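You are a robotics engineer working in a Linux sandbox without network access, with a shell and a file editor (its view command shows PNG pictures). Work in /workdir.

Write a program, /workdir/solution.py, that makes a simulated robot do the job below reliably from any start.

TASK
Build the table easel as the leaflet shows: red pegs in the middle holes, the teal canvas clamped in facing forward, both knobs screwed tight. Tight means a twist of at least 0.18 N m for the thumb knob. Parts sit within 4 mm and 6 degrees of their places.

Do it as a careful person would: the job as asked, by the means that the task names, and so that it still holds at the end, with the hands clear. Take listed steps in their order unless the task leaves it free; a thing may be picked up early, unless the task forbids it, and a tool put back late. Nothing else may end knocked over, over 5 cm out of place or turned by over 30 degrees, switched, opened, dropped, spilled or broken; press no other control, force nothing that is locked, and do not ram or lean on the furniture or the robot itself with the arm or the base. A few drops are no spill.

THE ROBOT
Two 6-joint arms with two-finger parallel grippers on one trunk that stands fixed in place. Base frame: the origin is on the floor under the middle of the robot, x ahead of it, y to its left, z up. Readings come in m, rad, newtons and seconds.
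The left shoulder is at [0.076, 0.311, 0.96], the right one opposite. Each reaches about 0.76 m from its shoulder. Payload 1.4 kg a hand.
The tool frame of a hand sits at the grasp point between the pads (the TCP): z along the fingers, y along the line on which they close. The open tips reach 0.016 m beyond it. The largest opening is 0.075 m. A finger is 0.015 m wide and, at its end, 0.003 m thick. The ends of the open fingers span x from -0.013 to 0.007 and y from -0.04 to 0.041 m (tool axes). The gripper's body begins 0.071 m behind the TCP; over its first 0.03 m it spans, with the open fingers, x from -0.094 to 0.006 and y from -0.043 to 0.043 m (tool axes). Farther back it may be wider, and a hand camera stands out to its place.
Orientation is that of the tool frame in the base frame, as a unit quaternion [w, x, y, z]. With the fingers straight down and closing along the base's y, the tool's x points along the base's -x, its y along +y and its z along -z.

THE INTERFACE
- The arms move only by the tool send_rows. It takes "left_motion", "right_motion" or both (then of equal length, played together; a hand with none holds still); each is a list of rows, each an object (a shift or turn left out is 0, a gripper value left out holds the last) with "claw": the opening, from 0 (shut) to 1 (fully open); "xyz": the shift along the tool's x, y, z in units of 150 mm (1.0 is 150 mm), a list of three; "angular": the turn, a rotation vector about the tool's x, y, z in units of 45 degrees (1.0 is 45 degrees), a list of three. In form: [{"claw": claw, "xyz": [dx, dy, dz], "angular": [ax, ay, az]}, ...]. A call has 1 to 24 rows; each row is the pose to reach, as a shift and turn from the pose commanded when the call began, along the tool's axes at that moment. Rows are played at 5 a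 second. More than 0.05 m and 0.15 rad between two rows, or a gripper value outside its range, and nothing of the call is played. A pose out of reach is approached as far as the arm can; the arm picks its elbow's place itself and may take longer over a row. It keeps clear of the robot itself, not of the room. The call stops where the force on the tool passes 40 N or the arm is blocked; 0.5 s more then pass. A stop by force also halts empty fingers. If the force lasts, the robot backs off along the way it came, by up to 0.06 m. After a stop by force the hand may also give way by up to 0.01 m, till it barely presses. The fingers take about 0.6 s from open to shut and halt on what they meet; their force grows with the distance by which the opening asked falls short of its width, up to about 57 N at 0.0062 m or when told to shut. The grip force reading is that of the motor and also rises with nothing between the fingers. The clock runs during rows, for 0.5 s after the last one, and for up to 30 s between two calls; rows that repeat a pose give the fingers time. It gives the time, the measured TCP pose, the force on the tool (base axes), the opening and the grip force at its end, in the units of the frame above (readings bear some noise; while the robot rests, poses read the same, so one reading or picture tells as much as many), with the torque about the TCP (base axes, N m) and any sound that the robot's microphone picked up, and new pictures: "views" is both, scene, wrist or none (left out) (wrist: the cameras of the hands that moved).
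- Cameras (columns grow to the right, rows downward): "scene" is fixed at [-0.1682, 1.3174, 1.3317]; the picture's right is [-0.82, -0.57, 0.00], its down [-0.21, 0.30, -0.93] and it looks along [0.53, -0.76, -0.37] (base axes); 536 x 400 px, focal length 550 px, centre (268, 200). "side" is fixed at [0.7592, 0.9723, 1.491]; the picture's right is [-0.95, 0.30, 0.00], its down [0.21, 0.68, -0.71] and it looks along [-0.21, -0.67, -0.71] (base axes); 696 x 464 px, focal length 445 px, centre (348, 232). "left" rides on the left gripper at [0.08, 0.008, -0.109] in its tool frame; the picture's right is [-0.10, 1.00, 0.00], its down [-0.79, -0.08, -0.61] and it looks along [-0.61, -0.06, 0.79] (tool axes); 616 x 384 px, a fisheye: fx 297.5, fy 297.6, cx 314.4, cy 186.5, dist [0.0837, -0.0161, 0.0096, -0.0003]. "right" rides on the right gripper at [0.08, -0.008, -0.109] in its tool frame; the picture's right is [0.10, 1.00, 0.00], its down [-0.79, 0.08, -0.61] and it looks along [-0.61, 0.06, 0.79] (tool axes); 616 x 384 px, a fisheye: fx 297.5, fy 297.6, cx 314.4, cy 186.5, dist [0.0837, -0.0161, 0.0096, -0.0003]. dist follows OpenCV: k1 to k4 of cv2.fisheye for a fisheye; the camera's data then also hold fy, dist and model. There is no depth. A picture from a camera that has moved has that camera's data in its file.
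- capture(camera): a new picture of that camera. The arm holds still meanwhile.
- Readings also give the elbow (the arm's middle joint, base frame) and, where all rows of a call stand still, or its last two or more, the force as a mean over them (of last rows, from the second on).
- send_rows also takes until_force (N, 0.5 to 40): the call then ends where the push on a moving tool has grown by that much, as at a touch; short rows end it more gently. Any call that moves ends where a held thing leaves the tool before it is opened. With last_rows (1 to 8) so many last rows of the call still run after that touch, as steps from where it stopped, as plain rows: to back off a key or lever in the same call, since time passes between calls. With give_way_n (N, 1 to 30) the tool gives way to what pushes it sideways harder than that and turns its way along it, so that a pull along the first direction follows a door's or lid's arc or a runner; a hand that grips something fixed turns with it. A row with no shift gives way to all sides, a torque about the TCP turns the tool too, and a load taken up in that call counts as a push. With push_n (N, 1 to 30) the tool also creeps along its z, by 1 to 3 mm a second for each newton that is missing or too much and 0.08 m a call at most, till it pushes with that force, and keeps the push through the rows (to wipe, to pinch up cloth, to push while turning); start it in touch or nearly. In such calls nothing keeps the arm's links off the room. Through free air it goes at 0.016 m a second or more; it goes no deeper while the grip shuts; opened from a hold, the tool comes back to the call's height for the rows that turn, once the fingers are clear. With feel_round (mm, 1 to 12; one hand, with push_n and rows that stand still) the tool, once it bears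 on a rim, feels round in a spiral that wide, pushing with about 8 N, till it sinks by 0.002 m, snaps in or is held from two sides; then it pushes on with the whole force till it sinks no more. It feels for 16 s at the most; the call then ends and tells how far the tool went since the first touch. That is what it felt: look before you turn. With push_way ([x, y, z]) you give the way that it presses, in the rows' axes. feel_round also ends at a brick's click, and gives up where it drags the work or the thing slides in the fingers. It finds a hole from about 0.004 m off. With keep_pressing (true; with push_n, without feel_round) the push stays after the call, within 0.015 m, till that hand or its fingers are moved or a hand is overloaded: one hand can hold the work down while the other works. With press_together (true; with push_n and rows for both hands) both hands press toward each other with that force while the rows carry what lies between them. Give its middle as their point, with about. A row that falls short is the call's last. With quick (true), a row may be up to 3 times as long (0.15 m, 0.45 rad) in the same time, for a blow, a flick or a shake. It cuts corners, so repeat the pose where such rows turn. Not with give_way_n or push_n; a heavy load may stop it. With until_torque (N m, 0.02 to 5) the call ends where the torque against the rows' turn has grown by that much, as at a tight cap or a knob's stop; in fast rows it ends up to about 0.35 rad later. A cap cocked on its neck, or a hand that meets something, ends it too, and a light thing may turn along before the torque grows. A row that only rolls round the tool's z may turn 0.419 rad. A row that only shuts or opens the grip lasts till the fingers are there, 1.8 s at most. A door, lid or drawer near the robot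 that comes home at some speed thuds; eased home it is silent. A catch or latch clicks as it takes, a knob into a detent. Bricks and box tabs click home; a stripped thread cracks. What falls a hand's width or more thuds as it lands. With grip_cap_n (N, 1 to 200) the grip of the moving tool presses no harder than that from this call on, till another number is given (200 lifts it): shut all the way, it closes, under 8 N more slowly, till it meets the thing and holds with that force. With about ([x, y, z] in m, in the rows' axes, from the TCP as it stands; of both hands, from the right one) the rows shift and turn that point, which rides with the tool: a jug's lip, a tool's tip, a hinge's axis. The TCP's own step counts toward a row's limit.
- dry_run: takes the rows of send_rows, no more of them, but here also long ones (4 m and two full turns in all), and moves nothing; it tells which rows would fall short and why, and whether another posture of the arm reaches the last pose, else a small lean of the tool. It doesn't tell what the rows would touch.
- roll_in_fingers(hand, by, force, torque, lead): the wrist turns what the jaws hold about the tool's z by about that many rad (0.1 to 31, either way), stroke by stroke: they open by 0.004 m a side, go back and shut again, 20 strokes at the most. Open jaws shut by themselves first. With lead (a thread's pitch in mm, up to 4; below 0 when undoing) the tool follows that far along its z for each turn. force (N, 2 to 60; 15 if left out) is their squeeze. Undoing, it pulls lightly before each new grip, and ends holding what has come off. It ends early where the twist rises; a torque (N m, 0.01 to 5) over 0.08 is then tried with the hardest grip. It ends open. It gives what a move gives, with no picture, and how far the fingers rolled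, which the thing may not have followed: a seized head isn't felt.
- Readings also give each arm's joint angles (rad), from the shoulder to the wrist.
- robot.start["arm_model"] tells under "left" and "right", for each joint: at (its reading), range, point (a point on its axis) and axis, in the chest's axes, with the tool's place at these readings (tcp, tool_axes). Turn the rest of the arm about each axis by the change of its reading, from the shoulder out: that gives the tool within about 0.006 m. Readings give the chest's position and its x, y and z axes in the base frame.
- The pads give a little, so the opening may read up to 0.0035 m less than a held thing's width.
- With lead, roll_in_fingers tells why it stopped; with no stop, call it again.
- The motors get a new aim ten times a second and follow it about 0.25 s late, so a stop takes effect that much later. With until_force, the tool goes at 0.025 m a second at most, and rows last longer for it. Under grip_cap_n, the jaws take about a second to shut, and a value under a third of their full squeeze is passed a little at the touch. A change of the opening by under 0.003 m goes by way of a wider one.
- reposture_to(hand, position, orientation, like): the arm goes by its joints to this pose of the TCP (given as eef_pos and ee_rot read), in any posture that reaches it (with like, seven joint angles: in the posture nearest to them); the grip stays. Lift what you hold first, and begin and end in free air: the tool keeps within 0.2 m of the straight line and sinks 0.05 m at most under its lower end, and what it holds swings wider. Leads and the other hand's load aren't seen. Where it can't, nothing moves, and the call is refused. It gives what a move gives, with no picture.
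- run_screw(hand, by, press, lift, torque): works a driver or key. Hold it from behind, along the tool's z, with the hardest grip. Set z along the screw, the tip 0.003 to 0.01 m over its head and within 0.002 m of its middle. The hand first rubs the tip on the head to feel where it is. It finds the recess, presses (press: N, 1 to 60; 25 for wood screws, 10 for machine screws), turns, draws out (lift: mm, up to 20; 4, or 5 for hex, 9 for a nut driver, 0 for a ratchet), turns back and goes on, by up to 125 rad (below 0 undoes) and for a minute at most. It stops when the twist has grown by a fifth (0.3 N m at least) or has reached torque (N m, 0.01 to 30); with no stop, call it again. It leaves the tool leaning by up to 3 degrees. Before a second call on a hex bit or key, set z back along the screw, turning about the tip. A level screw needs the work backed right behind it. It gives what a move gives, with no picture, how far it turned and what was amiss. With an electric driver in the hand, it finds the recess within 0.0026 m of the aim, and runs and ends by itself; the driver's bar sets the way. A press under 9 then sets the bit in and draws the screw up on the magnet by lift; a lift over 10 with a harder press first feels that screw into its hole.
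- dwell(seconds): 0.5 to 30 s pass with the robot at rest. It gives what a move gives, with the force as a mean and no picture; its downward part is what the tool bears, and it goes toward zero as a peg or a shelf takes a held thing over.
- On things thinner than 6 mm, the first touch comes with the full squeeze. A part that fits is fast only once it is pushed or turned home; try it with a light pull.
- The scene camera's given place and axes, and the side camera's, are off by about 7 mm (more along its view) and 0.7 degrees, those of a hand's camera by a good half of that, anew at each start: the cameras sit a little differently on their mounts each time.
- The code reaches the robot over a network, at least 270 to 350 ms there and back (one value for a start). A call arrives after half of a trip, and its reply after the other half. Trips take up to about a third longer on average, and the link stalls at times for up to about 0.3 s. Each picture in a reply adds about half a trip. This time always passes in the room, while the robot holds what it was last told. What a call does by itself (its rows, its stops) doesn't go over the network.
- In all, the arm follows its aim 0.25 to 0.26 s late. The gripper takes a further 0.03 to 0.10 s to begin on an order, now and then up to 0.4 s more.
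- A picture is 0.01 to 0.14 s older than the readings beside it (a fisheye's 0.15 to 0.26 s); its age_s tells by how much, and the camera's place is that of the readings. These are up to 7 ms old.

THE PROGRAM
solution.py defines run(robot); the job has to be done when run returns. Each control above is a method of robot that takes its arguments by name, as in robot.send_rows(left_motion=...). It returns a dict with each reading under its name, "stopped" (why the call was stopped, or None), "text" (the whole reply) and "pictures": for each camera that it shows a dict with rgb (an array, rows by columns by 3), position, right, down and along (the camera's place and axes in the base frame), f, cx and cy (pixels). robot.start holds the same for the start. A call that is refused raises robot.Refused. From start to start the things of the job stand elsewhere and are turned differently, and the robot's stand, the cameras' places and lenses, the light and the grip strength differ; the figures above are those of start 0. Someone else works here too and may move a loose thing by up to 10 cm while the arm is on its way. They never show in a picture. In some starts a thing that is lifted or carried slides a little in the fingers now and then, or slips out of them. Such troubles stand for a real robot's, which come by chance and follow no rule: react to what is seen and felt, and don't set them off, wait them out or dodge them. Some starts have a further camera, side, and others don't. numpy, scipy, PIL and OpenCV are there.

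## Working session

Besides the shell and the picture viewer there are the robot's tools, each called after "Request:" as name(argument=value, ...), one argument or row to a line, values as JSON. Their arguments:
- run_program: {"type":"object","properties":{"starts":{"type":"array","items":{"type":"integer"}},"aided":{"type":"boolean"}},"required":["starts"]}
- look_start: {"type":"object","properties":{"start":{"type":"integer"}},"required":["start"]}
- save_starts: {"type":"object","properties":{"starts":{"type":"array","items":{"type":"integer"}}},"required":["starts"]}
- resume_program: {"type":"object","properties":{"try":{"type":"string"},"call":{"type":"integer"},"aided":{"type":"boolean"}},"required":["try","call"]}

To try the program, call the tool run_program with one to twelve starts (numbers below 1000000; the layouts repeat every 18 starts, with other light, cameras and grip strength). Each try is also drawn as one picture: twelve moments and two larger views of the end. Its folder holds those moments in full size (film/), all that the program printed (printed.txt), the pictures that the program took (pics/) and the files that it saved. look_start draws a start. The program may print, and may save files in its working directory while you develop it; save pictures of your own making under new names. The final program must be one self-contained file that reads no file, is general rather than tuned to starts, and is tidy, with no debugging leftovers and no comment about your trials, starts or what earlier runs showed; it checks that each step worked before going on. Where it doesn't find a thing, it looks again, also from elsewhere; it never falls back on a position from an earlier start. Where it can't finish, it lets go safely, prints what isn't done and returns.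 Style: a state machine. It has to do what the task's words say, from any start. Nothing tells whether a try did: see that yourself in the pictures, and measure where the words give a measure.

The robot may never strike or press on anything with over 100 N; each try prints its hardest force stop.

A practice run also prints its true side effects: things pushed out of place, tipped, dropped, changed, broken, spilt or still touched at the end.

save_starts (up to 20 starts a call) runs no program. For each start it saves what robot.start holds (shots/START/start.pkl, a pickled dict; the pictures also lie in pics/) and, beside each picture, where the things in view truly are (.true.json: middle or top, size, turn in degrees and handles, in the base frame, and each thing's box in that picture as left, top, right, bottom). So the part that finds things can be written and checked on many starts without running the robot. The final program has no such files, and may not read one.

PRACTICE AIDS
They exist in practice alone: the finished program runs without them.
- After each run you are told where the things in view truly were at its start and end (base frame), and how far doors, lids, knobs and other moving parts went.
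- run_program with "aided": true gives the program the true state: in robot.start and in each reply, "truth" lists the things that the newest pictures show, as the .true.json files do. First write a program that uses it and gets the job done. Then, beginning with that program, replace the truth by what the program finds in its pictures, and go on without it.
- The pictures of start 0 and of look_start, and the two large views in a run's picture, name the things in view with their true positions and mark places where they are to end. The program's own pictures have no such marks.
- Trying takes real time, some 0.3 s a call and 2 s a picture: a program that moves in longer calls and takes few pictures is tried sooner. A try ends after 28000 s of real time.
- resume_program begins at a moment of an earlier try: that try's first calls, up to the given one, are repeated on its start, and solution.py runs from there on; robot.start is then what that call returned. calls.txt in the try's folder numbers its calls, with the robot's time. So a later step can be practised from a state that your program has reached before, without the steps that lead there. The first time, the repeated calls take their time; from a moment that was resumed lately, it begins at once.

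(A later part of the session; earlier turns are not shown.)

```bash
cd /workdir && cat src/k_fitting.py
```

```text
from j_hands import *

# ---------------------------------------------------------------- fitting a part into its place

GAP = 0.006
THREADED = ("ledge", "clamp", "rail")
RINGS = (0.0015, 0.0025, 0.0035, 0.0045, 0.002, 0.003)

# How far past its entry a part has to get to be surely in, and the force that takes it in.
ENTERING = {"upright": (0.008, 2.0), "peg": (0.008, 1.2), "ledge": (0.02, 0.4), "clamp": (0.02, 0.4),
            "rail": (0.007, 0.8), "knob": (0.002, 0.6), "cup": (0.006, 0.6)}


def misplacement(body, place):
    """How far a part on the easel is from its place: its middle's shift along the place's axes,
    and its angle."""
    E = inv(place.local) @ body.local
    E = E @ nearest_spin(body.kind, inv(E))
    return apply(E, body.shape.middle) - body.shape.middle, norm(rotvec(E))


def nearest_spin(kind, T):
    """Of the turns that leave a part the same, the one nearest to T."""
    if kind in ROUND:
        return turn(EZ, np.arctan2(T[1, 0] - T[0, 1], T[0, 0] + T[1, 1]))
    return min(SPINS[kind], key=lambda spin: norm(rotvec(inv(spin) @ T)))


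class Fitting:
    """A part on its way into its place. Its depth is how far it still has to go."""

    def __init__(self, hands, body, place):
        self.hands, self.belief, self.body, self.place = hands, hands.belief, body, place
        self.foot, self.arm, self.watcher = hands.belief.foot, None, None
        self.spin, self.beside, self.entered, self.clear = np.eye(4), np.zeros(3), False, place.entry + GAP
        self.uprights = sorted((b for b in self.belief.all("upright") if b.parent is self.foot and b is not body),
                               key=lambda b: abs(b.local[0, 3] - place.local[0, 3]))

    def axis_at(self, depth):
        """The place's frame at this depth, following the ledge or the uprights as they truly stand."""
        T = self.foot.pose @ off(self.place.local, depth)
        if self.body.kind == "cup":
            return self.belief.all("ledge")[0].pose @ shift(np.sign(self.place.local[0, 3]) * CUP_X, -0.001, depth)
        if self.body.kind in THREADED + ("peg", "knob"):
            errors = []
            for upright in self.uprights[:1 + (self.body.kind in THREADED)]:
                ideal = self.foot.pose @ BAR @ shift(np.sign(upright.local[0, 3]) * POST_X, 0, -MORTISE_DEPTH)
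                level = min(apply(inv(ideal), T[:3, 3])[2], STUD_END) * EZ
                errors.append(apply(upright.pose, level) - apply(ideal, level))
            T = moved(T, np.mean(errors, axis=0))
        return T

    def part_at(self, depth):
        return self.axis_at(depth) @ self.spin

    def tool_at(self, depth):
        return moved(self.part_at(depth), self.axes() @ self.beside) @ inv(self.body.local)

    def axes(self):
        return (self.foot.pose @ self.place.local)[:3, :3]

    def depth(self):
        return (inv(self.axis_at(0)) @ self.body.pose)[2, 3]

    def tips(self):
        """The points of the part that meet the easel first."""
        if self.body.kind in THREADED:
            return [apply(inv(self.place.local @ self.spin) @ BAR, (s * POST_X, 0, 0)) * vec(1, 1, 0) for s in BOTH]
        return [vec(0, 0, -0.02 * (self.body.kind == "peg"))]

    def misses(self):
        """How far those points are beside their way, along the place's axes."""
        tips = self.tips()
        return (apply(self.body.pose, tips) - apply(self.part_at(self.depth()), tips)) @ self.axes() * vec(1, 1, 0)

    def leeway(self):
        return np.clip(self.misses().mean(0), -0.004, 0.004)

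    def push(self, force):
        return -force * self.axes()[:, 2], apply(self.body.local, np.mean(self.tips(), axis=0))

    def look(self):
        return [self.hands.look(arm, self.body) for arm in (self.arm, self.watcher) if arm]

    def recheck(self):
        """Look again after a touch. Once the part is in, the easel guides it better than the
        pictures do."""
        self.belief.loosen(self.foot, BUMPED)
        self.belief.loosen(self.body, IN_HAND * 0.7, self.arm.tool())
        self.look()
        if self.entered:
            self.beside = self.leeway()
        print("seen", delta(self.part_at(0), self.body.pose), tr(self.hands.robot.last, self.body.kind))  #D

    def get_watched(self, depth):
        other = self.hands.other(self.arm)
        mate = {"upright": [self.foot], "cup": self.belief.all("ledge")}.get(self.body.kind, self.uprights)[0]
        lines = [self.tool_at(d) for d in np.linspace(0, self.clear, 4)] if self.body.parent is self.arm else []
        self.watcher = None
        if self.hands.watch(other, apply(self.part_at(depth), self.tips()), [self.body, mate], lines):
            self.watcher = other
            self.hands.look(other, self.body)

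    def look_over(self):
        """Look at the part on the easel with each hand's camera."""
        self.belief.unsettle(self.body)
        for arm in self.hands.arms.values():
            self.hands.views_of(arm, [self.foot, self.body], self.body.middle, 1)

    def at_entry(self):
        return self.depth() < self.place.entry + HOVER and np.abs(self.misses()).max() < 0.015

    def choose_spin(self):
        holds = self.hands.planner.fittings(self.body, self.place, arms=[self.arm],
                                            choices=[self.hands.as_held(self.body).grasp])
        if not holds:
            raise Trouble(f"the {self.body.kind} cannot go into its place as it is held")
        self.spin = holds[0].spin

    def approach(self):
        self.arm = self.body.parent
        self.choose_spin()
        self.hands.go(self.arm, self.tool_at(self.place.entry + HOVER), speed=0.12)
        self.belief.loosen(self.body, IN_HAND / 2, self.arm.tool())
        self.hands.look(self.arm, self.body)
        self.get_watched(self.place.entry)

    def line_up(self):
        for _ in range(3):
            self.hands.hover(self.arm, self.tool_at(self.clear))
            if max(fit.quality for fit in self.look()) < NO_FIT:
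                raise Trouble(f"the {self.body.kind} does not sit in the fingers as it did")
            print("lined", delta(self.part_at(self.place.entry), self.body.pose), "bias", self.arm.bias * 1e3)  #D
            miss = np.linalg.norm(self.misses() - self.beside, axis=1).max()
            if miss < 0.0018 and abs(self.depth() - self.clear) < 0.003:
                return

    def circle(self, radius, force):
        """Rub the part lightly round its aim, so that it drops in where the hole truly is."""
        angles = np.arange(12) * 2 * np.pi / 10
        tool = self.tool_at(self.place.entry - 0.003)
        Q = self.arm.solve(np.array([moved(tool, self.axes() @ vec(np.cos(a), np.sin(a), 0) * radius)
                                     for a in angles]))[0]
        self.hands.play(self.arm, shaken(Q + give(self.arm, Q, *self.push(force)), np.full(len(Q), 1.4)))
        print(" ring %.1f" % (radius * 1e3), delta(self.part_at(0), self.body.pose))  #D

    def advance(self, goal, force, stride=0.005, patience=4):
        """Work the part in to this depth in short pushes, so that the soft wrist cannot cant it;
        shake harder while it sticks. Tells whether it got there."""
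        stalls, least = 0, stride
        while stalls < patience:
            before = self.depth()
            aim = max(before - stride, goal - 0.002)
            self.hands.glide(self.arm, self.tool_at(aim), 0.003, 1.4 + 0.4 * stalls, self.push(force))
            print(" adv %.1f" % (aim * 1e3), delta(self.part_at(0), self.body.pose))  #D
            if self.depth() < goal + 0.0005:
                return True
            stalls = stalls + 1 if before - self.depth() < 0.0012 else 0
            stride = min(stride * 1.6, 0.02) if self.depth() < aim + 0.002 else least
        return False

    def feel_way_in(self):
        """Come down on the entry and search round it. Tells whether the part went in."""
        entry, (bite, force) = self.place.entry, ENTERING[self.body.kind]
        self.hands.glide(self.arm, self.tool_at(entry - 0.003), 0.002, push=self.push(force / 2))
        print(" in", delta(self.part_at(0), self.body.pose))  #D
        for radius in (0,) + RINGS:
            if radius:
                self.circle(radius, force)
            if self.depth() < entry - 0.002 or not radius:
                self.beside = self.leeway() * bool(radius)
                self.advance(entry - bite, force, 0.004, 2)
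                if self.depth() < entry - 0.75 * bite:
                    self.recheck()
                    return self.depth() < entry - 0.7 * bite
                self.beside = np.zeros(3)
        return False

    def enter(self):
        for attempt in range(5):
            self.beside = np.zeros(3)
            if attempt % 2:
                self.get_watched(self.place.entry)
            self.line_up()
            if self.feel_way_in():
                self.entered, self.beside = True, self.leeway()
                print("  entered", self.body.kind, attempt, self.beside[:2] * 1e3)  #D
                return
            self.back_out(self.clear)
            self.belief.loosen(self.foot, BUMPED)
            self.belief.loosen(self.body, IN_HAND * 0.7, self.arm.tool())
        raise Trouble(f"the {self.body.kind} does not go into its place")

    def back_out(self, depth):
        """Draw the part straight back to this depth."""
        self.arm.aim, self.entered = self.arm.q, False
        way = max(depth - self.depth(), 0) * self.axes()[:, 2]
        self.hands.glide(self.arm, moved(self.arm.tool(), way), 0.003)

    def push_home(self, harder=0.0):
        force = harder + (1.5 if self.body.kind in ("upright", "peg") else 0.2)
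        if self.depth() > 0.05:
            self.advance(self.depth() - 0.03, force)
            self.recheck()
        for extra in (0.0, 1.0, 2.5):
            self.advance(-0.001, force + extra, patience=3)
            self.recheck()
            if self.depth() < -0.0055:
                self.back_out(self.clear)
                raise Trouble(f"the {self.body.kind} meets nothing at its place")
            if self.depth() < 0.0015:
                return

    def resting(self):
        """Where the part will rest once it is let go, and the doubt about that."""
        depth, spin = max(self.depth(), 0.0), nearest_spin(self.body.kind, inv(self.axis_at(0)) @ self.body.pose)
        sag = 0.05 if self.body.kind in THREADED else 0.015
        return self.axis_at(depth) @ spin, (0.0015, 0.0015, 0.0015 + min(depth, 0.005), sag, 0.015, 0.01)

    def release(self):
        """Let go of the part on the easel, take the hand away and see where the part rests."""
        hands, body, belief = self.hands, self.body, self.belief
        T, doubt = self.resting()
        hands.let_go(body, self.foot, T, np.zeros(6))
        self.place.body, body.missed = body, 1
        hands.withdraw(self.arm, self.axes()[:, 2] if body.kind == "canvas" else EZ)
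        belief.loosen(body, doubt, body.pose)
        belief.loosen(self.foot, BUMPED)
        self.look()
        print("released", delta(self.part_at(0), body.pose), tr(hands.robot.last, body.kind), tr(hands.robot.last, "foot"))  #D

    def install(self):
        """Bring the held part to its place, put it in and take the hand away."""
        self.approach()
        self.enter()
        self.push_home()
        self.release()

    def regrip(self, choices=None):
        way = self.axes()[:, 2]
        holds = self.hands.planner.holds_along(self.body, pick_path(self.body.pose, way), 0.0008, choices)
        if not holds:
            raise Unsuited(f"no hand can get at the {self.body.kind} to push it home")
        self.arm, self.entered = holds[0].arm, True
        self.hands.grip(self.body, holds[0], way)
        self.spin = nearest_spin(self.body.kind, inv(self.axis_at(0)) @ self.body.pose)
        self.get_watched(self.depth())

    def reseat(self):
        """Take hold again of a part that is not quite home, and push it home."""
        self.regrip()
        self.recheck()
        self.push_home(1.0)
        self.release()


class Leaning(Fitting):
    """Stands the canvas on the ledge, midway between the lip and the uprights, and leans it back."""

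    STANCE = shift(0, -0.0025, 0) @ turn(EX, -rad(1.5))

    def tips(self):
        return [vec(s * CANVAS_X, 0, 0) for s in BOTH]

    def depth(self):
        return apply(inv(self.axis_at(0)) @ self.body.pose, self.tips())[:, 2].max()

    def leeway(self):
        return np.zeros(3)

    def enter(self):
        """Lower the canvas. While it lands on the lip, its far end is turned more to the uprights."""
        side = np.sign(inv(self.body.local)[0, 3])
        near, landings = shift(side * CANVAS_X, 0, 0), 0
        for attempt in range(6):
            swing = turn(EZ, -side * rad(0.5 + 0.8 * landings))
            self.spin = shift(0, 0.001 * landings, 0) @ near @ swing @ inv(near) @ self.STANCE
            if not self.watcher or attempt == 3:
                self.get_watched(self.place.entry)
            self.line_up()
            self.hands.glide(self.arm, self.tool_at(-0.0025), 0.002, push=self.push(0.3))
            if self.depth() > 0.001:
                self.advance(0.0, 0.5, 0.003, 2)
            self.recheck()
            if self.depth() < 0.002 and abs(self.misses()[0, 0]) < 0.0016 + 0.0003 * attempt:
                self.entered = True
                return
            landings += self.depth() >= 0.002
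            self.back_out(self.clear)
        raise Trouble("the canvas does not come down behind the ledge's lip")

    def push_home(self, harder=0.0):
        """The canvas needs no push."""

    def resting(self):
        return self.body.pose, (0.001, 0.002, 0.001, 0.04, 0.01, 0.015)

    def reseat(self):
        """Take the canvas by a strip that stands out beside an upright, and stand it anew."""
        aside = misplacement(self.body, self.place)[0][0]
        self.regrip([Grasp(shift(-aside * (aside * g.T[0, 3] < 0), 0, 0) @ g.T, g.width, g.cost - aside * g.T[0, 3] * 300)
                     for g in GRASPS["canvas"]])
        if self.belief.all("clamp")[0].parent is self.foot:
            self.clear = 0.003
        self.back_out(self.clear)
        self.enter()
        self.release()
```

```bash
cd /workdir && cat src/j_hands.py
```

```text
from i_stand import *

# ---------------------------------------------------------------- handling parts

ON_TABLE = vec(0.002, 0.002, 2e-4, 1e-3, 1e-3, 0.02)
IN_HAND = vec(0.0015, 0.0005, 0.0015, 0.012, 0.03, 0.012)
BUMPED = vec(0.001, 0.001, 0, 0, 0, 0.008)
LOST = 2
LIGHT = ("upright", "peg", "ledge", "clamp", "rail", "knob", "cup")


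def table_points(belief, region):
    x, y = np.meshgrid(np.linspace(*region[:2], 16), np.linspace(*region[2:], 20))
    points = np.column_stack([x.ravel(), y.ravel(), np.full(x.size, TABLE_Z + 0.015)])
    return points[belief.table.depth(points) < 0] if belief.table else points


class Hands(Driver):
    """Looks at parts, picks them up, sets them down and slides the easel."""

    def __init__(self, robot):
        super().__init__(robot)
        self.planner, self.views = Planner(self.belief), {}

    def look(self, arm, needed=None):
        """Take a picture, or two if nothing fits the first, and learn where the things near the
        camera are. Tells how well the needed body fits."""
        for _ in range(2):
            view = self.views[arm] = self.picture(arm)
            eye = self.belief.camera(view)[:3, 3]
            near = [b for b in self.belief.bodies if b is needed or norm(b.middle - eye) < 0.25 + 2 * b.shape.radius]
            fits = self.belief.observe(view, sorted(near, key=lambda b: (b.kind != "foot", -b.shape.radius)), needed)
            self.seen(arm, view, fits)  #D
            telling = [fit.quality for fit in fits.values() if fit.lines > 15]
            if len(telling) < 2 or np.median(telling) > NO_FIT:
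                break
        return fits.get(needed)

    def lose(self, body, text):
        body.missed = LOST
        raise Trouble(f"the {body.kind} {text}")

    def cover(self, points, count):
        """Take up to so many pictures that between them show these points on the table."""
        views, wanted, random = [], np.ones(len(points)), self.belief.random
        for _ in range(count):
            options, placed = [], self.belief.placed(self.arms.values())
            for arm in self.arms.values():
                room = self.room(arm)
                room.other = None
                for target in random.choice(points, 4, p=wanted / wanted.sum()):
                    options += [(shown(arm, q, points, placed), arm, q)
                                for q in vantages(arm, target, room, (0.17, 0.42), random)[:8]]
            for shows, arm, q in sorted(options, key=lambda option: -option[0] @ wanted)[:3]:
                try:
                    self.park(self.other(arm))
                    self.travel(arm, q, opening=None if self.belief.held(arm) else FULL_OPENING, patience=60)
                except Trouble:
                    continue
                self.look(arm)
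                views.append(self.views[arm])
                wanted *= 1 - 0.9 * shows
                break
            if len(views) > 1 and wanted.mean() < 0.12:
                break
        return views

    def watch(self, arm, points, bodies, lines=(), shunned=()):
        """Bring the arm's camera to a good look at two bodies, clear of the poses that the other
        hand is to go through. Tells whether it could."""
        other, room = self.other(arm), self.room(arm, FULL_OPENING)
        held = self.belief.held(other)
        room.obstacles += [(shape, T) for T in lines for shape in (jaws(40), PALM, CAMERA)]
        room.obstacles += [(held.shape, T @ held.local) for T in lines if held]
        postures = best_vantages(self.belief, arm, other, points, bodies, room)
        for q in [q for q in postures if all(joint_way(q, old) > 0.12 for old in shunned)][:6]:
            try:
                self.travel(arm, q, opening=None if self.belief.held(arm) else FULL_OPENING, patience=40)
                return True
            except Trouble:
                pass
        return False

    def views_of(self, arm, bodies, point, count=2):
        """Look at two bodies, near this point, from up to so many sides."""
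        views = []
        for _ in range(count):
            if self.watch(arm, [point], bodies, shunned=[view.q for view in views]):
                self.look(arm, bodies[1])
                views.append(self.views[arm])
        return views

    def park(self, arm):
        """Take the arm out to its side; if the other arm is in the way, that one goes first."""
        if joint_way(arm.q, parked(arm)) < 0.03:
            return
        try:
            self.travel(arm, parked(arm), patience=120)
        except Trouble:
            self.travel(self.other(arm), parked(self.other(arm)))
            self.travel(arm, parked(arm))

    def go(self, arm, T, **options):
        """Travel to a pose of the tool; the other arm makes way if it has to."""
        q = arm.solve(T)[0]
        alone = self.room(arm, FULL_OPENING)
        alone.obstacles = []
        way = np.linspace(arm.q, q, 12)
        near_other = alone.gaps(way, True)
        alone.other = None
        if (near_other < alone.gaps(way, True)).any():
            self.park(self.other(arm))
        self.travel(arm, q, **options)

    def withdraw(self, arm, up=EZ):
        """Take the hand straight away from the things round it."""
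        T, room, best = arm.tool(), self.room(arm), None
        x, z = T[:3, 0], T[:3, 2]
        for way in (up, up - z, -z, x - z, -x - z, x, -x, 0.4 * x - z, -0.4 * x - z):
            for length in (0.03, 0.05):
                goal = moved(T, unit(way) * length)
                Q, spare = arm.solve(np.array([blend(T, goal, s) for s in np.linspace(0, 1, 8)]))
                gaps = room.gaps(Q, True)
                worth = (min(room.gaps(Q[-1])[0], 0.02) + 3 * min(gaps.min() - min(gaps[0], 0.004), 0)
                         + 0.1 * min(spare.min() - 0.03, 0) - 0.05 * length)
                if best is None or worth > best[0]:
                    best = worth, goal
        arm.bias = np.zeros(6)
        self.line(arm, best[1], 0.05)

    def widest_opening(self, arm, q, width):
        """How far the jaws may open round something this wide, in this posture."""
        options = [opening_for(width, side) for side in (0.013, 0.010, 0.007)]
        gaps = [min(self.room(arm, o).gaps(q, True)[0], 0.008) for o in options]
        return options[np.argmax(np.round(gaps, 3))]

    def has_moved(self, body, view):
        """Whether the view shows a lying body plainly better somewhere else nearby; if so, it is put there."""
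        belief, (x, y, _), reach = self.belief, body.middle, 0.11 + body.shape.radius
        with belief.lacking([body]):
            T = find(belief, [view], body.kind, (x - reach, x + reach, y - reach, y + reach))
            if T is None or norm(apply(T, body.shape.middle) - body.middle) < 0.008:
                return False
            there, here = (support(belief, [view], body.kind, at, rest_doubt(body.kind, at)) for at in (T, body.pose))
        print("  moved?", body.kind, there, here, T[:3, 3] * 1e3)  #D
        if there[0] / (there[1] + 3) < max(here[0] / (here[1] + 3) + 0.12, GOOD_FIT):
            return False
        belief.put(body, None, T, rest_doubt(body.kind, T))
        learn_from(belief, [view], body)
        body.missed = 0
        return True

    def confirm(self, arm, body, least):
        """Look whether a body still lies where it did."""
        block = self.belief.block_under(body) if body.kind == "canvas" else None
        fit = self.look(arm, block or body)
        if fit.lines > 10 and fit.quality < 0.75 and body.parent is None and body.kind in LIGHT:
            if self.has_moved(body, self.views[arm]):
                raise Trouble(f"the {body.kind} has been moved")
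        if fit.lines > 10 and fit.quality < least:
            self.lose(block or body, "is not where it was")
        return fit.quality

    def grip(self, body, hold, way=EZ):
        """Take hold of a body where it is, coming in against this way."""
        arm, belief = hold.arm, self.belief
        if body.parent is None:
            belief.loosen(body, ON_TABLE * vec(1, 1, 0, 0, 0, 1))
        opening = self.widest_opening(arm, arm.solve(body.pose @ hold.T)[0], hold.opening(0))
        self.go(arm, moved(body.pose @ hold.T, LIFT * way), opening=opening)
        quality = self.confirm(arm, body, NO_FIT)
        self.hover(arm, moved(body.pose @ hold.T, 0.018 * way))
        self.confirm(arm, body, FAIR_FIT if quality < FAIR_FIT else 0.0)
        self.close_on(body, hold.arm, hold.T, hold.grasp.width, hold.skew)
        slid = (inv(body.pose @ hold.T) @ arm.tool())[:3, 3] * vec(1, 0, 1)
        belief.put(body, arm, arm.tool() @ inv(hold.grasp.T @ shift(*slid)), np.zeros(6))
        belief.loosen(body, IN_HAND, arm.tool())
        belief.loosen(body, (0, 0, 0, 0, 0, hold.skew / 3), shift(*arm.tool()[:3, 3]))

    def close_on(self, body, arm, tool, width, skew=0.0):
        """Glide to this pose on the body and shut the jaws; they have to meet it at this width."""
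        for _ in range(3):
            self.glide(arm, body.pose @ tool, 0.004)
            miss = apart(arm.tool(), body.pose @ tool)[0]
            if miss < 0.002:
                break
        print("  grip miss", delta(body.pose @ tool, arm.tool()))  #D
        if miss > 0.006:
            raise Trouble(f"the fingers stop {miss * 1000:.0f} mm from their place on the {body.kind}")
        before = arm.opening
        self.jaws_to(arm, 0.0)
        shut = arm.opening
        print("  opening %.1f" % (shut * 1e3))  #D
        if not -0.004 < shut - width < 0.002 + 0.015 * abs(skew):
            self.jaws_to(arm, before)
            self.lose(body, f"should hold the jaws {width * 1000:.0f} mm apart, but they shut to {shut * 1000:.0f} mm")

    def pick(self, body, hold):
        """Grip a body and lift it. The canvas takes its block along as it turns into the jaws."""
        block = self.belief.block_under(body) if body.kind == "canvas" else None
        offset = block and inv(body.pose) @ block.pose
        self.grip(body, hold)
        if block:
            self.belief.put(block, None, laid_flat(block, body.pose @ offset), ON_TABLE * vec(2, 2, 1, 1, 1, 3))
        before = body.local  #D
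        start = hold.arm.tool()
        self.line(hold.arm, moved(start, LIFT * EZ))
        fit = self.look(hold.arm, body)
        print("  in hand change", delta(before, body.local))  #D
        if fit.lines > 25 and fit.quality < NO_FIT + 0.1:
            self.glide(hold.arm, start, 0.004)
            self.let_go(body, None, body.last_rest, ON_TABLE)
            self.withdraw(hold.arm)
            self.lose(body, "does not sit in the fingers as it should")

    def as_held(self, body):
        """The hold in which the body now truly sits."""
        return Hold(body.parent, Grasp(inv(body.local), body.parent.opening + 0.001, 0.0), np.eye(4), 1.0)

    def let_go(self, body, parent, T, doubt):
        arm = body.parent
        self.relax(arm)
        self.belief.put(body, parent, T, doubt)
        self.jaws_to(arm, self.widest_opening(arm, arm.q, arm.opening))
        arm.bias = np.zeros(6)

    def set_down(self, body, spot):
        arm, grasp = body.parent, self.as_held(body).grasp
        tools = [moved(spot, rise * EZ) @ hold.T for rise in (0, 0.003, 0.006)
                 for hold in self.planner.picks(body, moved(spot, rise * EZ), choices=[grasp], arms=[arm])
                 if abs((spot @ hold.T)[2, 1]) < 0.2]
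        if not tools:
            raise Trouble(f"the {body.kind} cannot be set down as it is held")
        self.go(arm, moved(tools[0], 0.03 * EZ), speed=0.15)
        self.look(arm, body)
        self.hover(arm, moved(tools[0], 0.008 * EZ))
        self.glide(arm, moved(tools[0], -0.002 * EZ))
        self.let_go(body, None, laid_flat(body, body.pose), ON_TABLE)
        self.withdraw(arm)
        fit = self.look(arm, body)
        if fit.lines > 10 and fit.quality < NO_FIT:
            body.missed = LOST

    def slide(self, foot, hold, path):
        """Take hold of the easel's foot and slide it along the table through these poses."""
        arm = hold.arm
        self.park(self.other(arm))
        self.grip(foot, hold)
        try:
            for T in path[1:] + path[-1:]:
                self.follow(arm, self.straight(arm, arm.tool(arm.aim), T @ hold.T, 4), 0.06)
                arm.bias = arm.bias + 0.7 * np.clip(arm.aim - arm.q, -0.04, 0.04)
                print("  slid", delta(T, foot.pose), arm.bias * 1e3)  #D
                if apart(T, foot.pose)[0] > 0.013:
                    break
        finally:
            self.let_go(foot, None, laid_flat(foot, foot.pose), ON_TABLE * vec(2, 2, 1, 1, 1, 2))
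        self.withdraw(arm)
        self.look(arm, foot)
        print("  easel at", delta(path[-1], foot.pose))  #D
```

```bash
cd /workdir && cat src/h_plans.py
```

```text
from g_survey import *

# ---------------------------------------------------------------- where to take hold of the parts

TIP_REACH, TIP_HALF_WIDTH = 0.0154, 0.0065
LIFT = 0.04
HOVER = 0.018
CELL = 0.0025
BLOCK_SHIFT, BLOCK_TURN = 0.043, rad(26)
SKEWS = rad((8, 16, 24))
FIXED = ("peg block", "canvas block", "canvas", "leaflet")
EASEL_HEIGHT = 0.29
LINK_PIECE = Shape([turned((LINK_RADIUS, -LINK_RADIUS), (LINK_RADIUS, LINK_RADIUS))[::2]])


class Grasp:
    """The tool's pose in a part's frame, the part's width there, and how unwelcome it is."""

    def __init__(self, T, width, cost):
        self.T, self.width, self.cost = T, width, cost


def grasps(point, closing, up, tilts, below, width, cost=0.0):
    """Grasps of a point from above, tilted about the closing line, with the fingertips reaching
    so far below the point."""
    found = []
    for tilt in rad(tilts):
        z = -up * np.cos(tilt) + np.cross(closing, up) * np.sin(tilt)
        ahead = min((below - TIP_HALF_WIDTH * abs(np.sin(tilt))) / np.cos(tilt), TIP_REACH)
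        found += [Grasp(frame(point + z * (ahead - TIP_REACH), z, s * closing), width,
                        cost + 0.02 * tilt ** 2) for s in BOTH]
    return found


def edge_grasps(tilt, height):
    """Grasps of the canvas by the strips that stand out beside the uprights."""
    found = []
    for side, s in itertools.product(BOTH, BOTH):
        z = vec(-side * np.cos(tilt), 0, -np.sin(tilt))
        tip = vec(side * (0.0635 + TIP_HALF_WIDTH * np.sin(tilt)), 0, height)
        found.append(Grasp(frame(tip - TIP_REACH * z, z, s * EY), 0.016, 0.03 * tilt))
    return found


def corner_grasps(x, tilt):
    """Grasps of a runner of the foot by the corner that stands out behind the back bar."""
    z = vec(0, -np.sin(tilt), -np.cos(tilt))
    return [Grasp(frame(vec(x, 0.0926, 0.027) - (TIP_REACH + 0.0035) * z, z, s * EX), 0.028, 0.3)
            for s in BOTH]


TILTS = (-52, -45, -35, -20, 0, 20, 35, 45, 52)
SOME_TILTS = (-45, -22, 0, 22, 45)
GRASPS = {
    "upright": [g for z in (0.07, 0.085, 0.105, 0.13)
                for g in grasps(vec(0, 0, z), EX, EY, (-45, -30, -15, 0, 15, 30), 0.005, 0.020,
                                2 * abs(z - 0.085))],
    "peg": (grasps(vec(0, 0, 0.009), EX, EY, TILTS, 0.0065, 0.014)
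            + grasps(vec(0, 0, -0.002), EZ, EY, (0, 20, 35, 45, 52), 0.0065, 0.036, 0.2)
            + grasps(vec(0, 0, 0.009), EX, EZ, (0, 15, 30, 45), 0.006, 0.014)),
    "ledge": [g for x in (-0.11, -0.095, -0.08, -0.04, 0, 0.04, 0.08, 0.095, 0.11)
              for g in grasps(vec(x, 0, 0.007), EY, EZ, TILTS, 0.0055, 0.058, abs(x))],
    "canvas": [g for tilt in (0, 15, 30, 45, 60, 75, 90) for z in (0.06, 0.086)[tilt > 45:]
               for g in edge_grasps(rad(tilt), z)],
    "clamp": [g for x in (-0.055, -0.035, -0.015, 0, 0.015, 0.035, 0.055)
              for g in grasps(vec(x, 0, 0.010), EY, EZ, TILTS, 0.008, 0.048, 2 * abs(x))],
    "rail": [g for x in (0, 0.025, 0.05)
             for g in grasps(vec(x, 0, 0.006), EY, EZ, TILTS, 0.005, 0.022, 3 * x)],
    "knob": grasps(vec(0, 0, 0.012), EY, EZ, (0, 15, 25, 35, 45, 52), 0.007, 0.0275),
    "cup": grasps(vec(0, 0, 0.022), EY, EZ, (0, 20, 35, 45, 52), 0.006, 0.038),
    "foot": ([g for x in (-0.05, 0, 0.05)
              for g in grasps(vec(x, 0.0776, 0.02), EY, EZ, SOME_TILTS, 0.015, 0.030, abs(x) + 0.03)]
             + [g for x in (-0.099, 0.099) for y in (-0.088, 0.035)
                for g in grasps(vec(x, y, 0.02), EX, EZ, SOME_TILTS, 0.012, 0.028, 0.1)]
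             + [g for x in (-0.099, 0.099) for tilt in (25, 38, 50) for g in corner_grasps(x, rad(tilt))]
             + [Grasp(BAR @ g.T, g.width, g.cost)
                for g in grasps(vec(0, 0, -0.015), EY, EZ, SOME_TILTS[1:-1], 0.02, 0.038)]),
}


def opening_for(width, room_each_side):
    return min(width + 2 * room_each_side, FULL_OPENING)


def ease(spare):
    """What it is worth that the joints keep this far from their limits; below 0: not feasible."""
    return np.where(spare > 0.04, 0.3 + 0.7 * np.tanh(spare / 0.2), -1.0)


def nominal_spare(hand, poses):
    """The room that the joints have at these poses of the tool, leaving the arm's errors aside."""
    return joint_room(*inverse(hand, poses))


class Hold:
    """A way for an arm to hold a part: a grasp, the part's spin in it, and what it is worth."""

    def __init__(self, arm, grasp, spin, worth, skew=0.0):
        self.arm, self.grasp, self.spin, self.worth, self.skew = arm, grasp, spin, worth, skew
        self.T, self.gap = spin @ grasp.T, FAR

    def opening(self, room_each_side):
        return opening_for(self.grasp.width + 0.025 * abs(self.skew), room_each_side)


def best_worth(holds):
    return max((hold.worth for hold in holds), default=-1.0)


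def reachable_holds(arm, kind, choices, path):
    """The holds, best first, with which the arm can follow this path of the part."""
    if not choices:
        return []
    tools = SPINS[kind] @ np.array([g.T for g in choices])[:, None]
    Q, spare = arm.solve(np.array(path)[:, None, None] @ tools)
    worth = ease(spare.min(0)) - 0.03 * (Q[0, ..., 4:] ** 2).sum(-1)
    holds = [Hold(arm, choices[i], SPINS[kind][j], worth[i, j] - choices[i].cost)
             for i, j in np.argwhere(worth > 0)]
    return sorted(holds, key=lambda hold: -hold.worth)


def skewed_holds(arm, kind, choices, T, skew):
    """Holds with the jaws askew on a lying part, which turns into line as they shut."""
    holds, up = [], T[2, :3]
    for grasp in choices:
        spin = SPINS[kind][np.argmin((T @ SPINS[kind] @ grasp.T)[:, 2, 2]
                                     + np.abs((T @ SPINS[kind] @ grasp.T)[:, 2, 1]))]
        for spin in SPINS[kind] if len(SPINS[kind]) == 2 else [spin]:
            pivot = apply(spin @ grasp.T, 0.01 * EZ)
            spin = shift(*pivot) @ turn(up, skew) @ shift(*-pivot) @ spin
            worth = ease(arm.solve(np.array(pick_path(T)) @ spin @ grasp.T)[1].min())
            if worth > 0:
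                holds.append(Hold(arm, grasp, spin, worth - grasp.cost - 0.8 * abs(skew), skew))
    return holds


def off(T, distance):
    """The pose of a part that is drawn back from T along its own z axis."""
    return T @ shift(0, 0, distance)


def laid_flat(body, T):
    """The pose nearest to T in which the body lies on the table."""
    lying = LYING[body.kind]
    options = [T @ spin @ inv(lying) for spin in SPINS[body.kind]]
    best = max(options, key=lambda option: option[2, 2])
    level = turn(EZ, np.arctan2(best[1, 0] - best[0, 1], best[0, 0] + best[1, 1])) @ lying
    offset = apply(T, body.shape.middle) - apply(level, body.shape.middle)
    return moved(level, vec(offset[0], offset[1], TABLE_Z))


def pick_path(T, way=EZ):
    return [moved(T, z * way) for z in (0, 0.012, LIFT)]


def level_tools(kind, grasp):
    """The tool's poses for this grasp that come from above, with level jaws, as the part lies."""
    tools = SPINS[kind] @ grasp.T
    vertical = (LYING[kind] @ tools)[:, 2]
    return tools[(np.abs(vertical[:, 1]) < 0.2) & (vertical[:, 2] < 0.1)]


def fit_path(place, seat):
    return [off(seat, d) for d in np.linspace(0, place.entry + HOVER, 3 + int(place.entry / 0.04))]


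def fitting_tools(place, earlier):
    """The grasps that can be had from the table, each with the tool's poses in the foot's frame
    at which it leaves the hand clear of the easel all the way in."""
    standing = shift(0, 0, TABLE_Z)
    easel = [(SHAPES["foot"], standing)] + [(SHAPES[p.kind], standing @ p.local) for p in earlier]
    found = []
    for grasp in GRASPS[place.kind]:
        tools, opening = SPINS[place.kind] @ grasp.T, opening_for(grasp.width, 0.007)
        lying = standing @ LYING[place.kind] @ shift(0, 0, 0.006 * (place.kind == "canvas"))
        if hand_gaps(lying @ tools, opening, [], True).max() < 0.003:
            continue
        for T in fit_path(place, standing @ place.local):
            tools = tools[hand_gaps(T @ tools, opening, easel) > 0.002] if len(tools) else tools
        found += [(grasp, place.local @ tool, off(place.local, place.entry + HOVER) @ tool)
                  for tool in tools[::1 + len(tools) // 7]]
    return found


def fitting_worth(arm, tools, feet):
    """For each pose of the foot, the worth of the best of these tools for the arm."""
    spare = np.minimum(*(arm.solve(feet[:, None] @ np.array([tool[k] for tool in tools]))[1] for k in (1, 2)))
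    return (ease(spare) - [tool[0].cost for tool in tools]).max(1)


def placed_as(bodies):
    return [(body.shape, body.pose) for body in bodies]


def thinned(points):
    """One of the points for each small cell of space."""
    return points[np.unique(np.round(points / 0.012), axis=0, return_index=True)[1]]


def clearance_map(placed):
    """Over a grid on the table, the distance to the nearest of these placed shapes."""
    free = np.ones((480, 800), np.uint8)
    for shape, T in placed:
        for solid in shape.solids:
            cells = (apply(T, solid.corners)[:, 1::-1] + vec(0.9, 0)) / CELL
            cv2.fillConvexPoly(free, cv2.convexHull(np.round(cells).astype(np.int32)), 0)
    return cv2.distanceTransform(free, cv2.DIST_L2, 5) * CELL


def clearance_at(grid, x, y):
    return grid[np.clip(np.round(x / CELL).astype(int), 0, len(grid) - 1),
                np.clip(np.round((y + 0.9) / CELL).astype(int), 0, grid.shape[1] - 1)]


def homeness(block, poses):
    """Above 0 for the poses that are near enough to where a block stood at first."""
    E = inv(block.home) @ poses
    return np.minimum(1 - np.linalg.norm(E[..., :2, 3], axis=-1) / BLOCK_SHIFT,
                      1 - np.arcsin(np.minimum(np.abs(E[..., 1, 0]), 1)) / BLOCK_TURN)


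def swept_by(hold, path):
    """The room that the hand takes along a part's path, and the arm at its start, as (shape, pose)."""
    balls = link_balls(*hold.arm.links(hold.arm.solve(path[0] @ hold.T)[0])[1:])
    return ([(shape, T @ hold.T) for T in path for shape in (jaws(50), PALM, CAMERA)]
            + [(LINK_PIECE, shift(*ball)) for ball in balls if ball[2] < TABLE_Z + EASEL_HEIGHT + LINK_RADIUS])


class Planner:
    """Chooses arms, grasps and spots on the table. Holds that have failed are worth less."""

    def __init__(self, belief):
        self.belief, self.failed = belief, collections.Counter()

    def clear_holds(self, holds, body, path, least_gap, ignored=()):
        """Those of the holds that keep the hand clear of all else along the part's path; each
        is charged for coming close."""
        rest = self.belief.placed([body, *ignored, *self.belief.arms.values()])
        own = [(b.shape, path[0] @ inv(body.pose) @ b.pose) for b in self.belief.bodies
               if b is body or b.parent is body]
        found, groups = [], {}
        for hold in holds:
            groups.setdefault((hold.arm, hold.opening(0.007)), []).append(hold)
        for (arm, opening), group in groups.items():
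            tips = lowest(jaws(round(opening * 1000)), path[0] @ np.array([hold.T for hold in group]))
            group = [hold for hold, z in zip(group, tips) if z > -0.0015]
            for T in path:
                if not group:
                    break
                Q = arm.solve(T @ np.array([hold.T for hold in group]))[0]
                gaps = Room(arm, opening, rest + own * (T is path[0])).gaps(Q, True)
                for hold, gap in zip(group, gaps):
                    hold.gap = min(gap, hold.gap)
                group = [hold for hold in group if hold.gap > least_gap]
            for hold in group:
                hold.worth -= 60 * max(0.0065 - hold.gap, 0) + 0.25 * self.failed[body, arm, hold.grasp]
            found += group
        return sorted(found, key=lambda hold: -hold.worth)

    def holds_along(self, body, path, least_gap, choices=None, arms=None, ignored=()):
        holds = [hold for arm in arms or self.belief.arms.values()
                 for hold in reachable_holds(arm, body.kind, choices or GRASPS[body.kind], path)]
        return self.clear_holds(holds, body, path, least_gap, ignored)

    def picks(self, body, T, **options):
        """The ways to pick the body up, or to set it down, at the pose T."""
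        return self.holds_along(body, pick_path(T), 0.003, **options)

    def fittings(self, body, place, **options):
        """The ways to hold the body while it goes into its place."""
        seat = self.belief.foot.pose @ place.local
        return self.holds_along(body, fit_path(place, seat), 0.0008, **options)

    def all_picks(self, body, ignored=()):
        """The ways to pick the body up where it is; if none is easy, also those with the jaws askew."""
        picks = self.picks(body, body.pose, ignored=ignored)
        if body.pose[2, 2] > 0.9 and body.kind in ROUND or best_worth(picks) > 0.7 and body.kind != "canvas":
            return picks
        choices = [grasp for grasp in GRASPS[body.kind] if grasp.width == GRASPS[body.kind][0].width]
        holds = [hold for arm in self.belief.arms.values() for skew in SKEWS for s in BOTH
                 for hold in skewed_holds(arm, body.kind, choices, body.pose, s * skew)]
        picks += self.clear_holds(holds, body, pick_path(body.pose), 0.003, ignored)
        block = self.belief.block_under(body)
        for pick in picks if block else []:
            pick.worth -= self.harm(block, body.pose @ pick.T @ inv(body.pose @ pick.grasp.T) @ block.pose)
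        return sorted(picks, key=lambda hold: -hold.worth)

    def harm(self, block, T):
        """How bad it is if a block is turned to this pose, away from its place or toward loose parts."""
        gaps = [shape_gap(block.shape, np.array([block.pose, T]), b.shape, b.pose, 0.05) for b in self.movable(block)]
        crowding = max(before - after for before, after in gaps)
        return np.clip(0.25 - homeness(block, T), 0, 0.3) + 0.3 * (homeness(block, T) < 0) + np.clip(40 * crowding, 0, 0.4)

    def movable(self, body):
        """The things on the table, other than this body, that may be put elsewhere."""
        return [b for b in self.belief.bodies if b is not body and b.parent is None and b.kind not in FIXED]

    def blockers(self, body, hold, path):
        """The movable things that stand in the way of a hold along the body's path."""
        Q = hold.arm.solve(np.array(path) @ hold.T)[0]
        return [other for other in self.movable(body) if Room(
            hold.arm, hold.opening(0.007), [(b.shape, b.pose) for b in self.belief.bodies
                                            if b is other or b.parent is other]).gaps(Q, True).min() < hold.gap - 1e-4]

    def any_hold(self, kind):
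        return [Hold(arm, grasp, np.eye(4), 1.0) for arm in self.belief.arms.values() for grasp in GRASPS[kind]]

    @staticmethod
    def pairs(picks, ends):
        """Picks that suit one of the holds at the other end, best first, with what both are worth."""
        best = {(hold.arm, hold.grasp): hold.worth for hold in ends[::-1]}
        found = [(min(pick.worth, best[pick.arm, pick.grasp]) + 0.2 * (pick.worth + best[pick.arm, pick.grasp]), pick)
                 for pick in picks if (pick.arm, pick.grasp) in best]
        return sorted(found, key=lambda item: -item[0])

    def free_spots(self, body, keep_out):
        """Poses at which the body would lie on the table with room all round, and that room."""
        random, table, count = self.belief.random, self.belief.table, int(2000 + 1e5 * body.shape.radius)
        poses = np.tile(np.eye(4), (count, 1, 1))
        poses[:, :3, :3] = axis_turns(2, random.uniform(-np.pi, np.pi, count))
        poses[:, :3, 3] = random.uniform((0.22, -0.45, TABLE_Z), (0.72, 0.7, TABLE_Z), (count, 3))
        poses[:count // 10] = laid_flat(body, body.last_rest) @ inv(LYING[body.kind]) @ np.array(
            [flat(*random.normal(0, 0.01, 2), 0, random.normal(0, 0.1)) for _ in range(count // 10)])
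        poses[:, 2, 3] = TABLE_Z
        poses = poses @ LYING[body.kind]
        grid = clearance_map(self.belief.placed([body, *self.belief.arms.values()]))
        for point in thinned(body.shape.probes):
            points = poses[:, :3] @ np.r_[point, 1]
            poses = poses[(table.depth(points) < -0.025) & (clearance_at(grid, *points.T[:2]) > 0.01)]
        poses = poses[:1500]
        room = np.full(len(poses), 0.05)
        for shape, T in self.belief.placed([body]) + list(keep_out):
            room = np.minimum(room, shape_gap(body.shape, poses, shape, T, 0.05))
            poses, room = poses[room > 0.012], room[room > 0.012]
        return poses, room

    @staticmethod
    def reach_at(kind, spots, holds):
        """For each spot, the worth of the best of these holds there, by the arms' reach alone."""
        worth = np.full(len(spots), -1.0)
        best = {(hold.arm, hold.grasp): hold.worth for hold in holds[::-1]}
        for (arm, grasp), value in best.items():
            tools = level_tools(kind, grasp)
            if len(tools):
                spare = nominal_spare(arm.hand, spots[:, None] @ tools).max(1)
                worth = np.maximum(worth, np.minimum(ease(spare) - grasp.cost, value))
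        return worth

    def stopover(self, body, picks, uses, keep_out=()):
        """A pick and a spot on the table from which the body can be taken up again with one of
        the holds that are of use, as (worth, pick, spot); None if there is none."""
        spots, room = self.free_spots(body, keep_out)
        worth = np.minimum(self.reach_at(body.kind, spots, picks), self.reach_at(body.kind, spots, uses))
        far = np.linalg.norm(spots[:, :3, 3] - body.pose[:3, 3], axis=1)
        found, choices = [], list({hold.grasp: None for hold in picks + uses})
        for k in np.argsort(-(worth + 4 * room - 0.1 * far))[:min(40, np.sum(worth > 0))]:
            there = self.picks(body, spots[k], choices=choices)
            before, after = self.pairs(picks, there), self.pairs(there, uses)
            if before and after:
                found.append((min(before[0][0], after[0][0]) + 4 * room[k] - 0.2, before[0][1], spots[k]))
            if len(found) == 4:
                break
        return max(found, key=lambda item: item[0], default=None)
```

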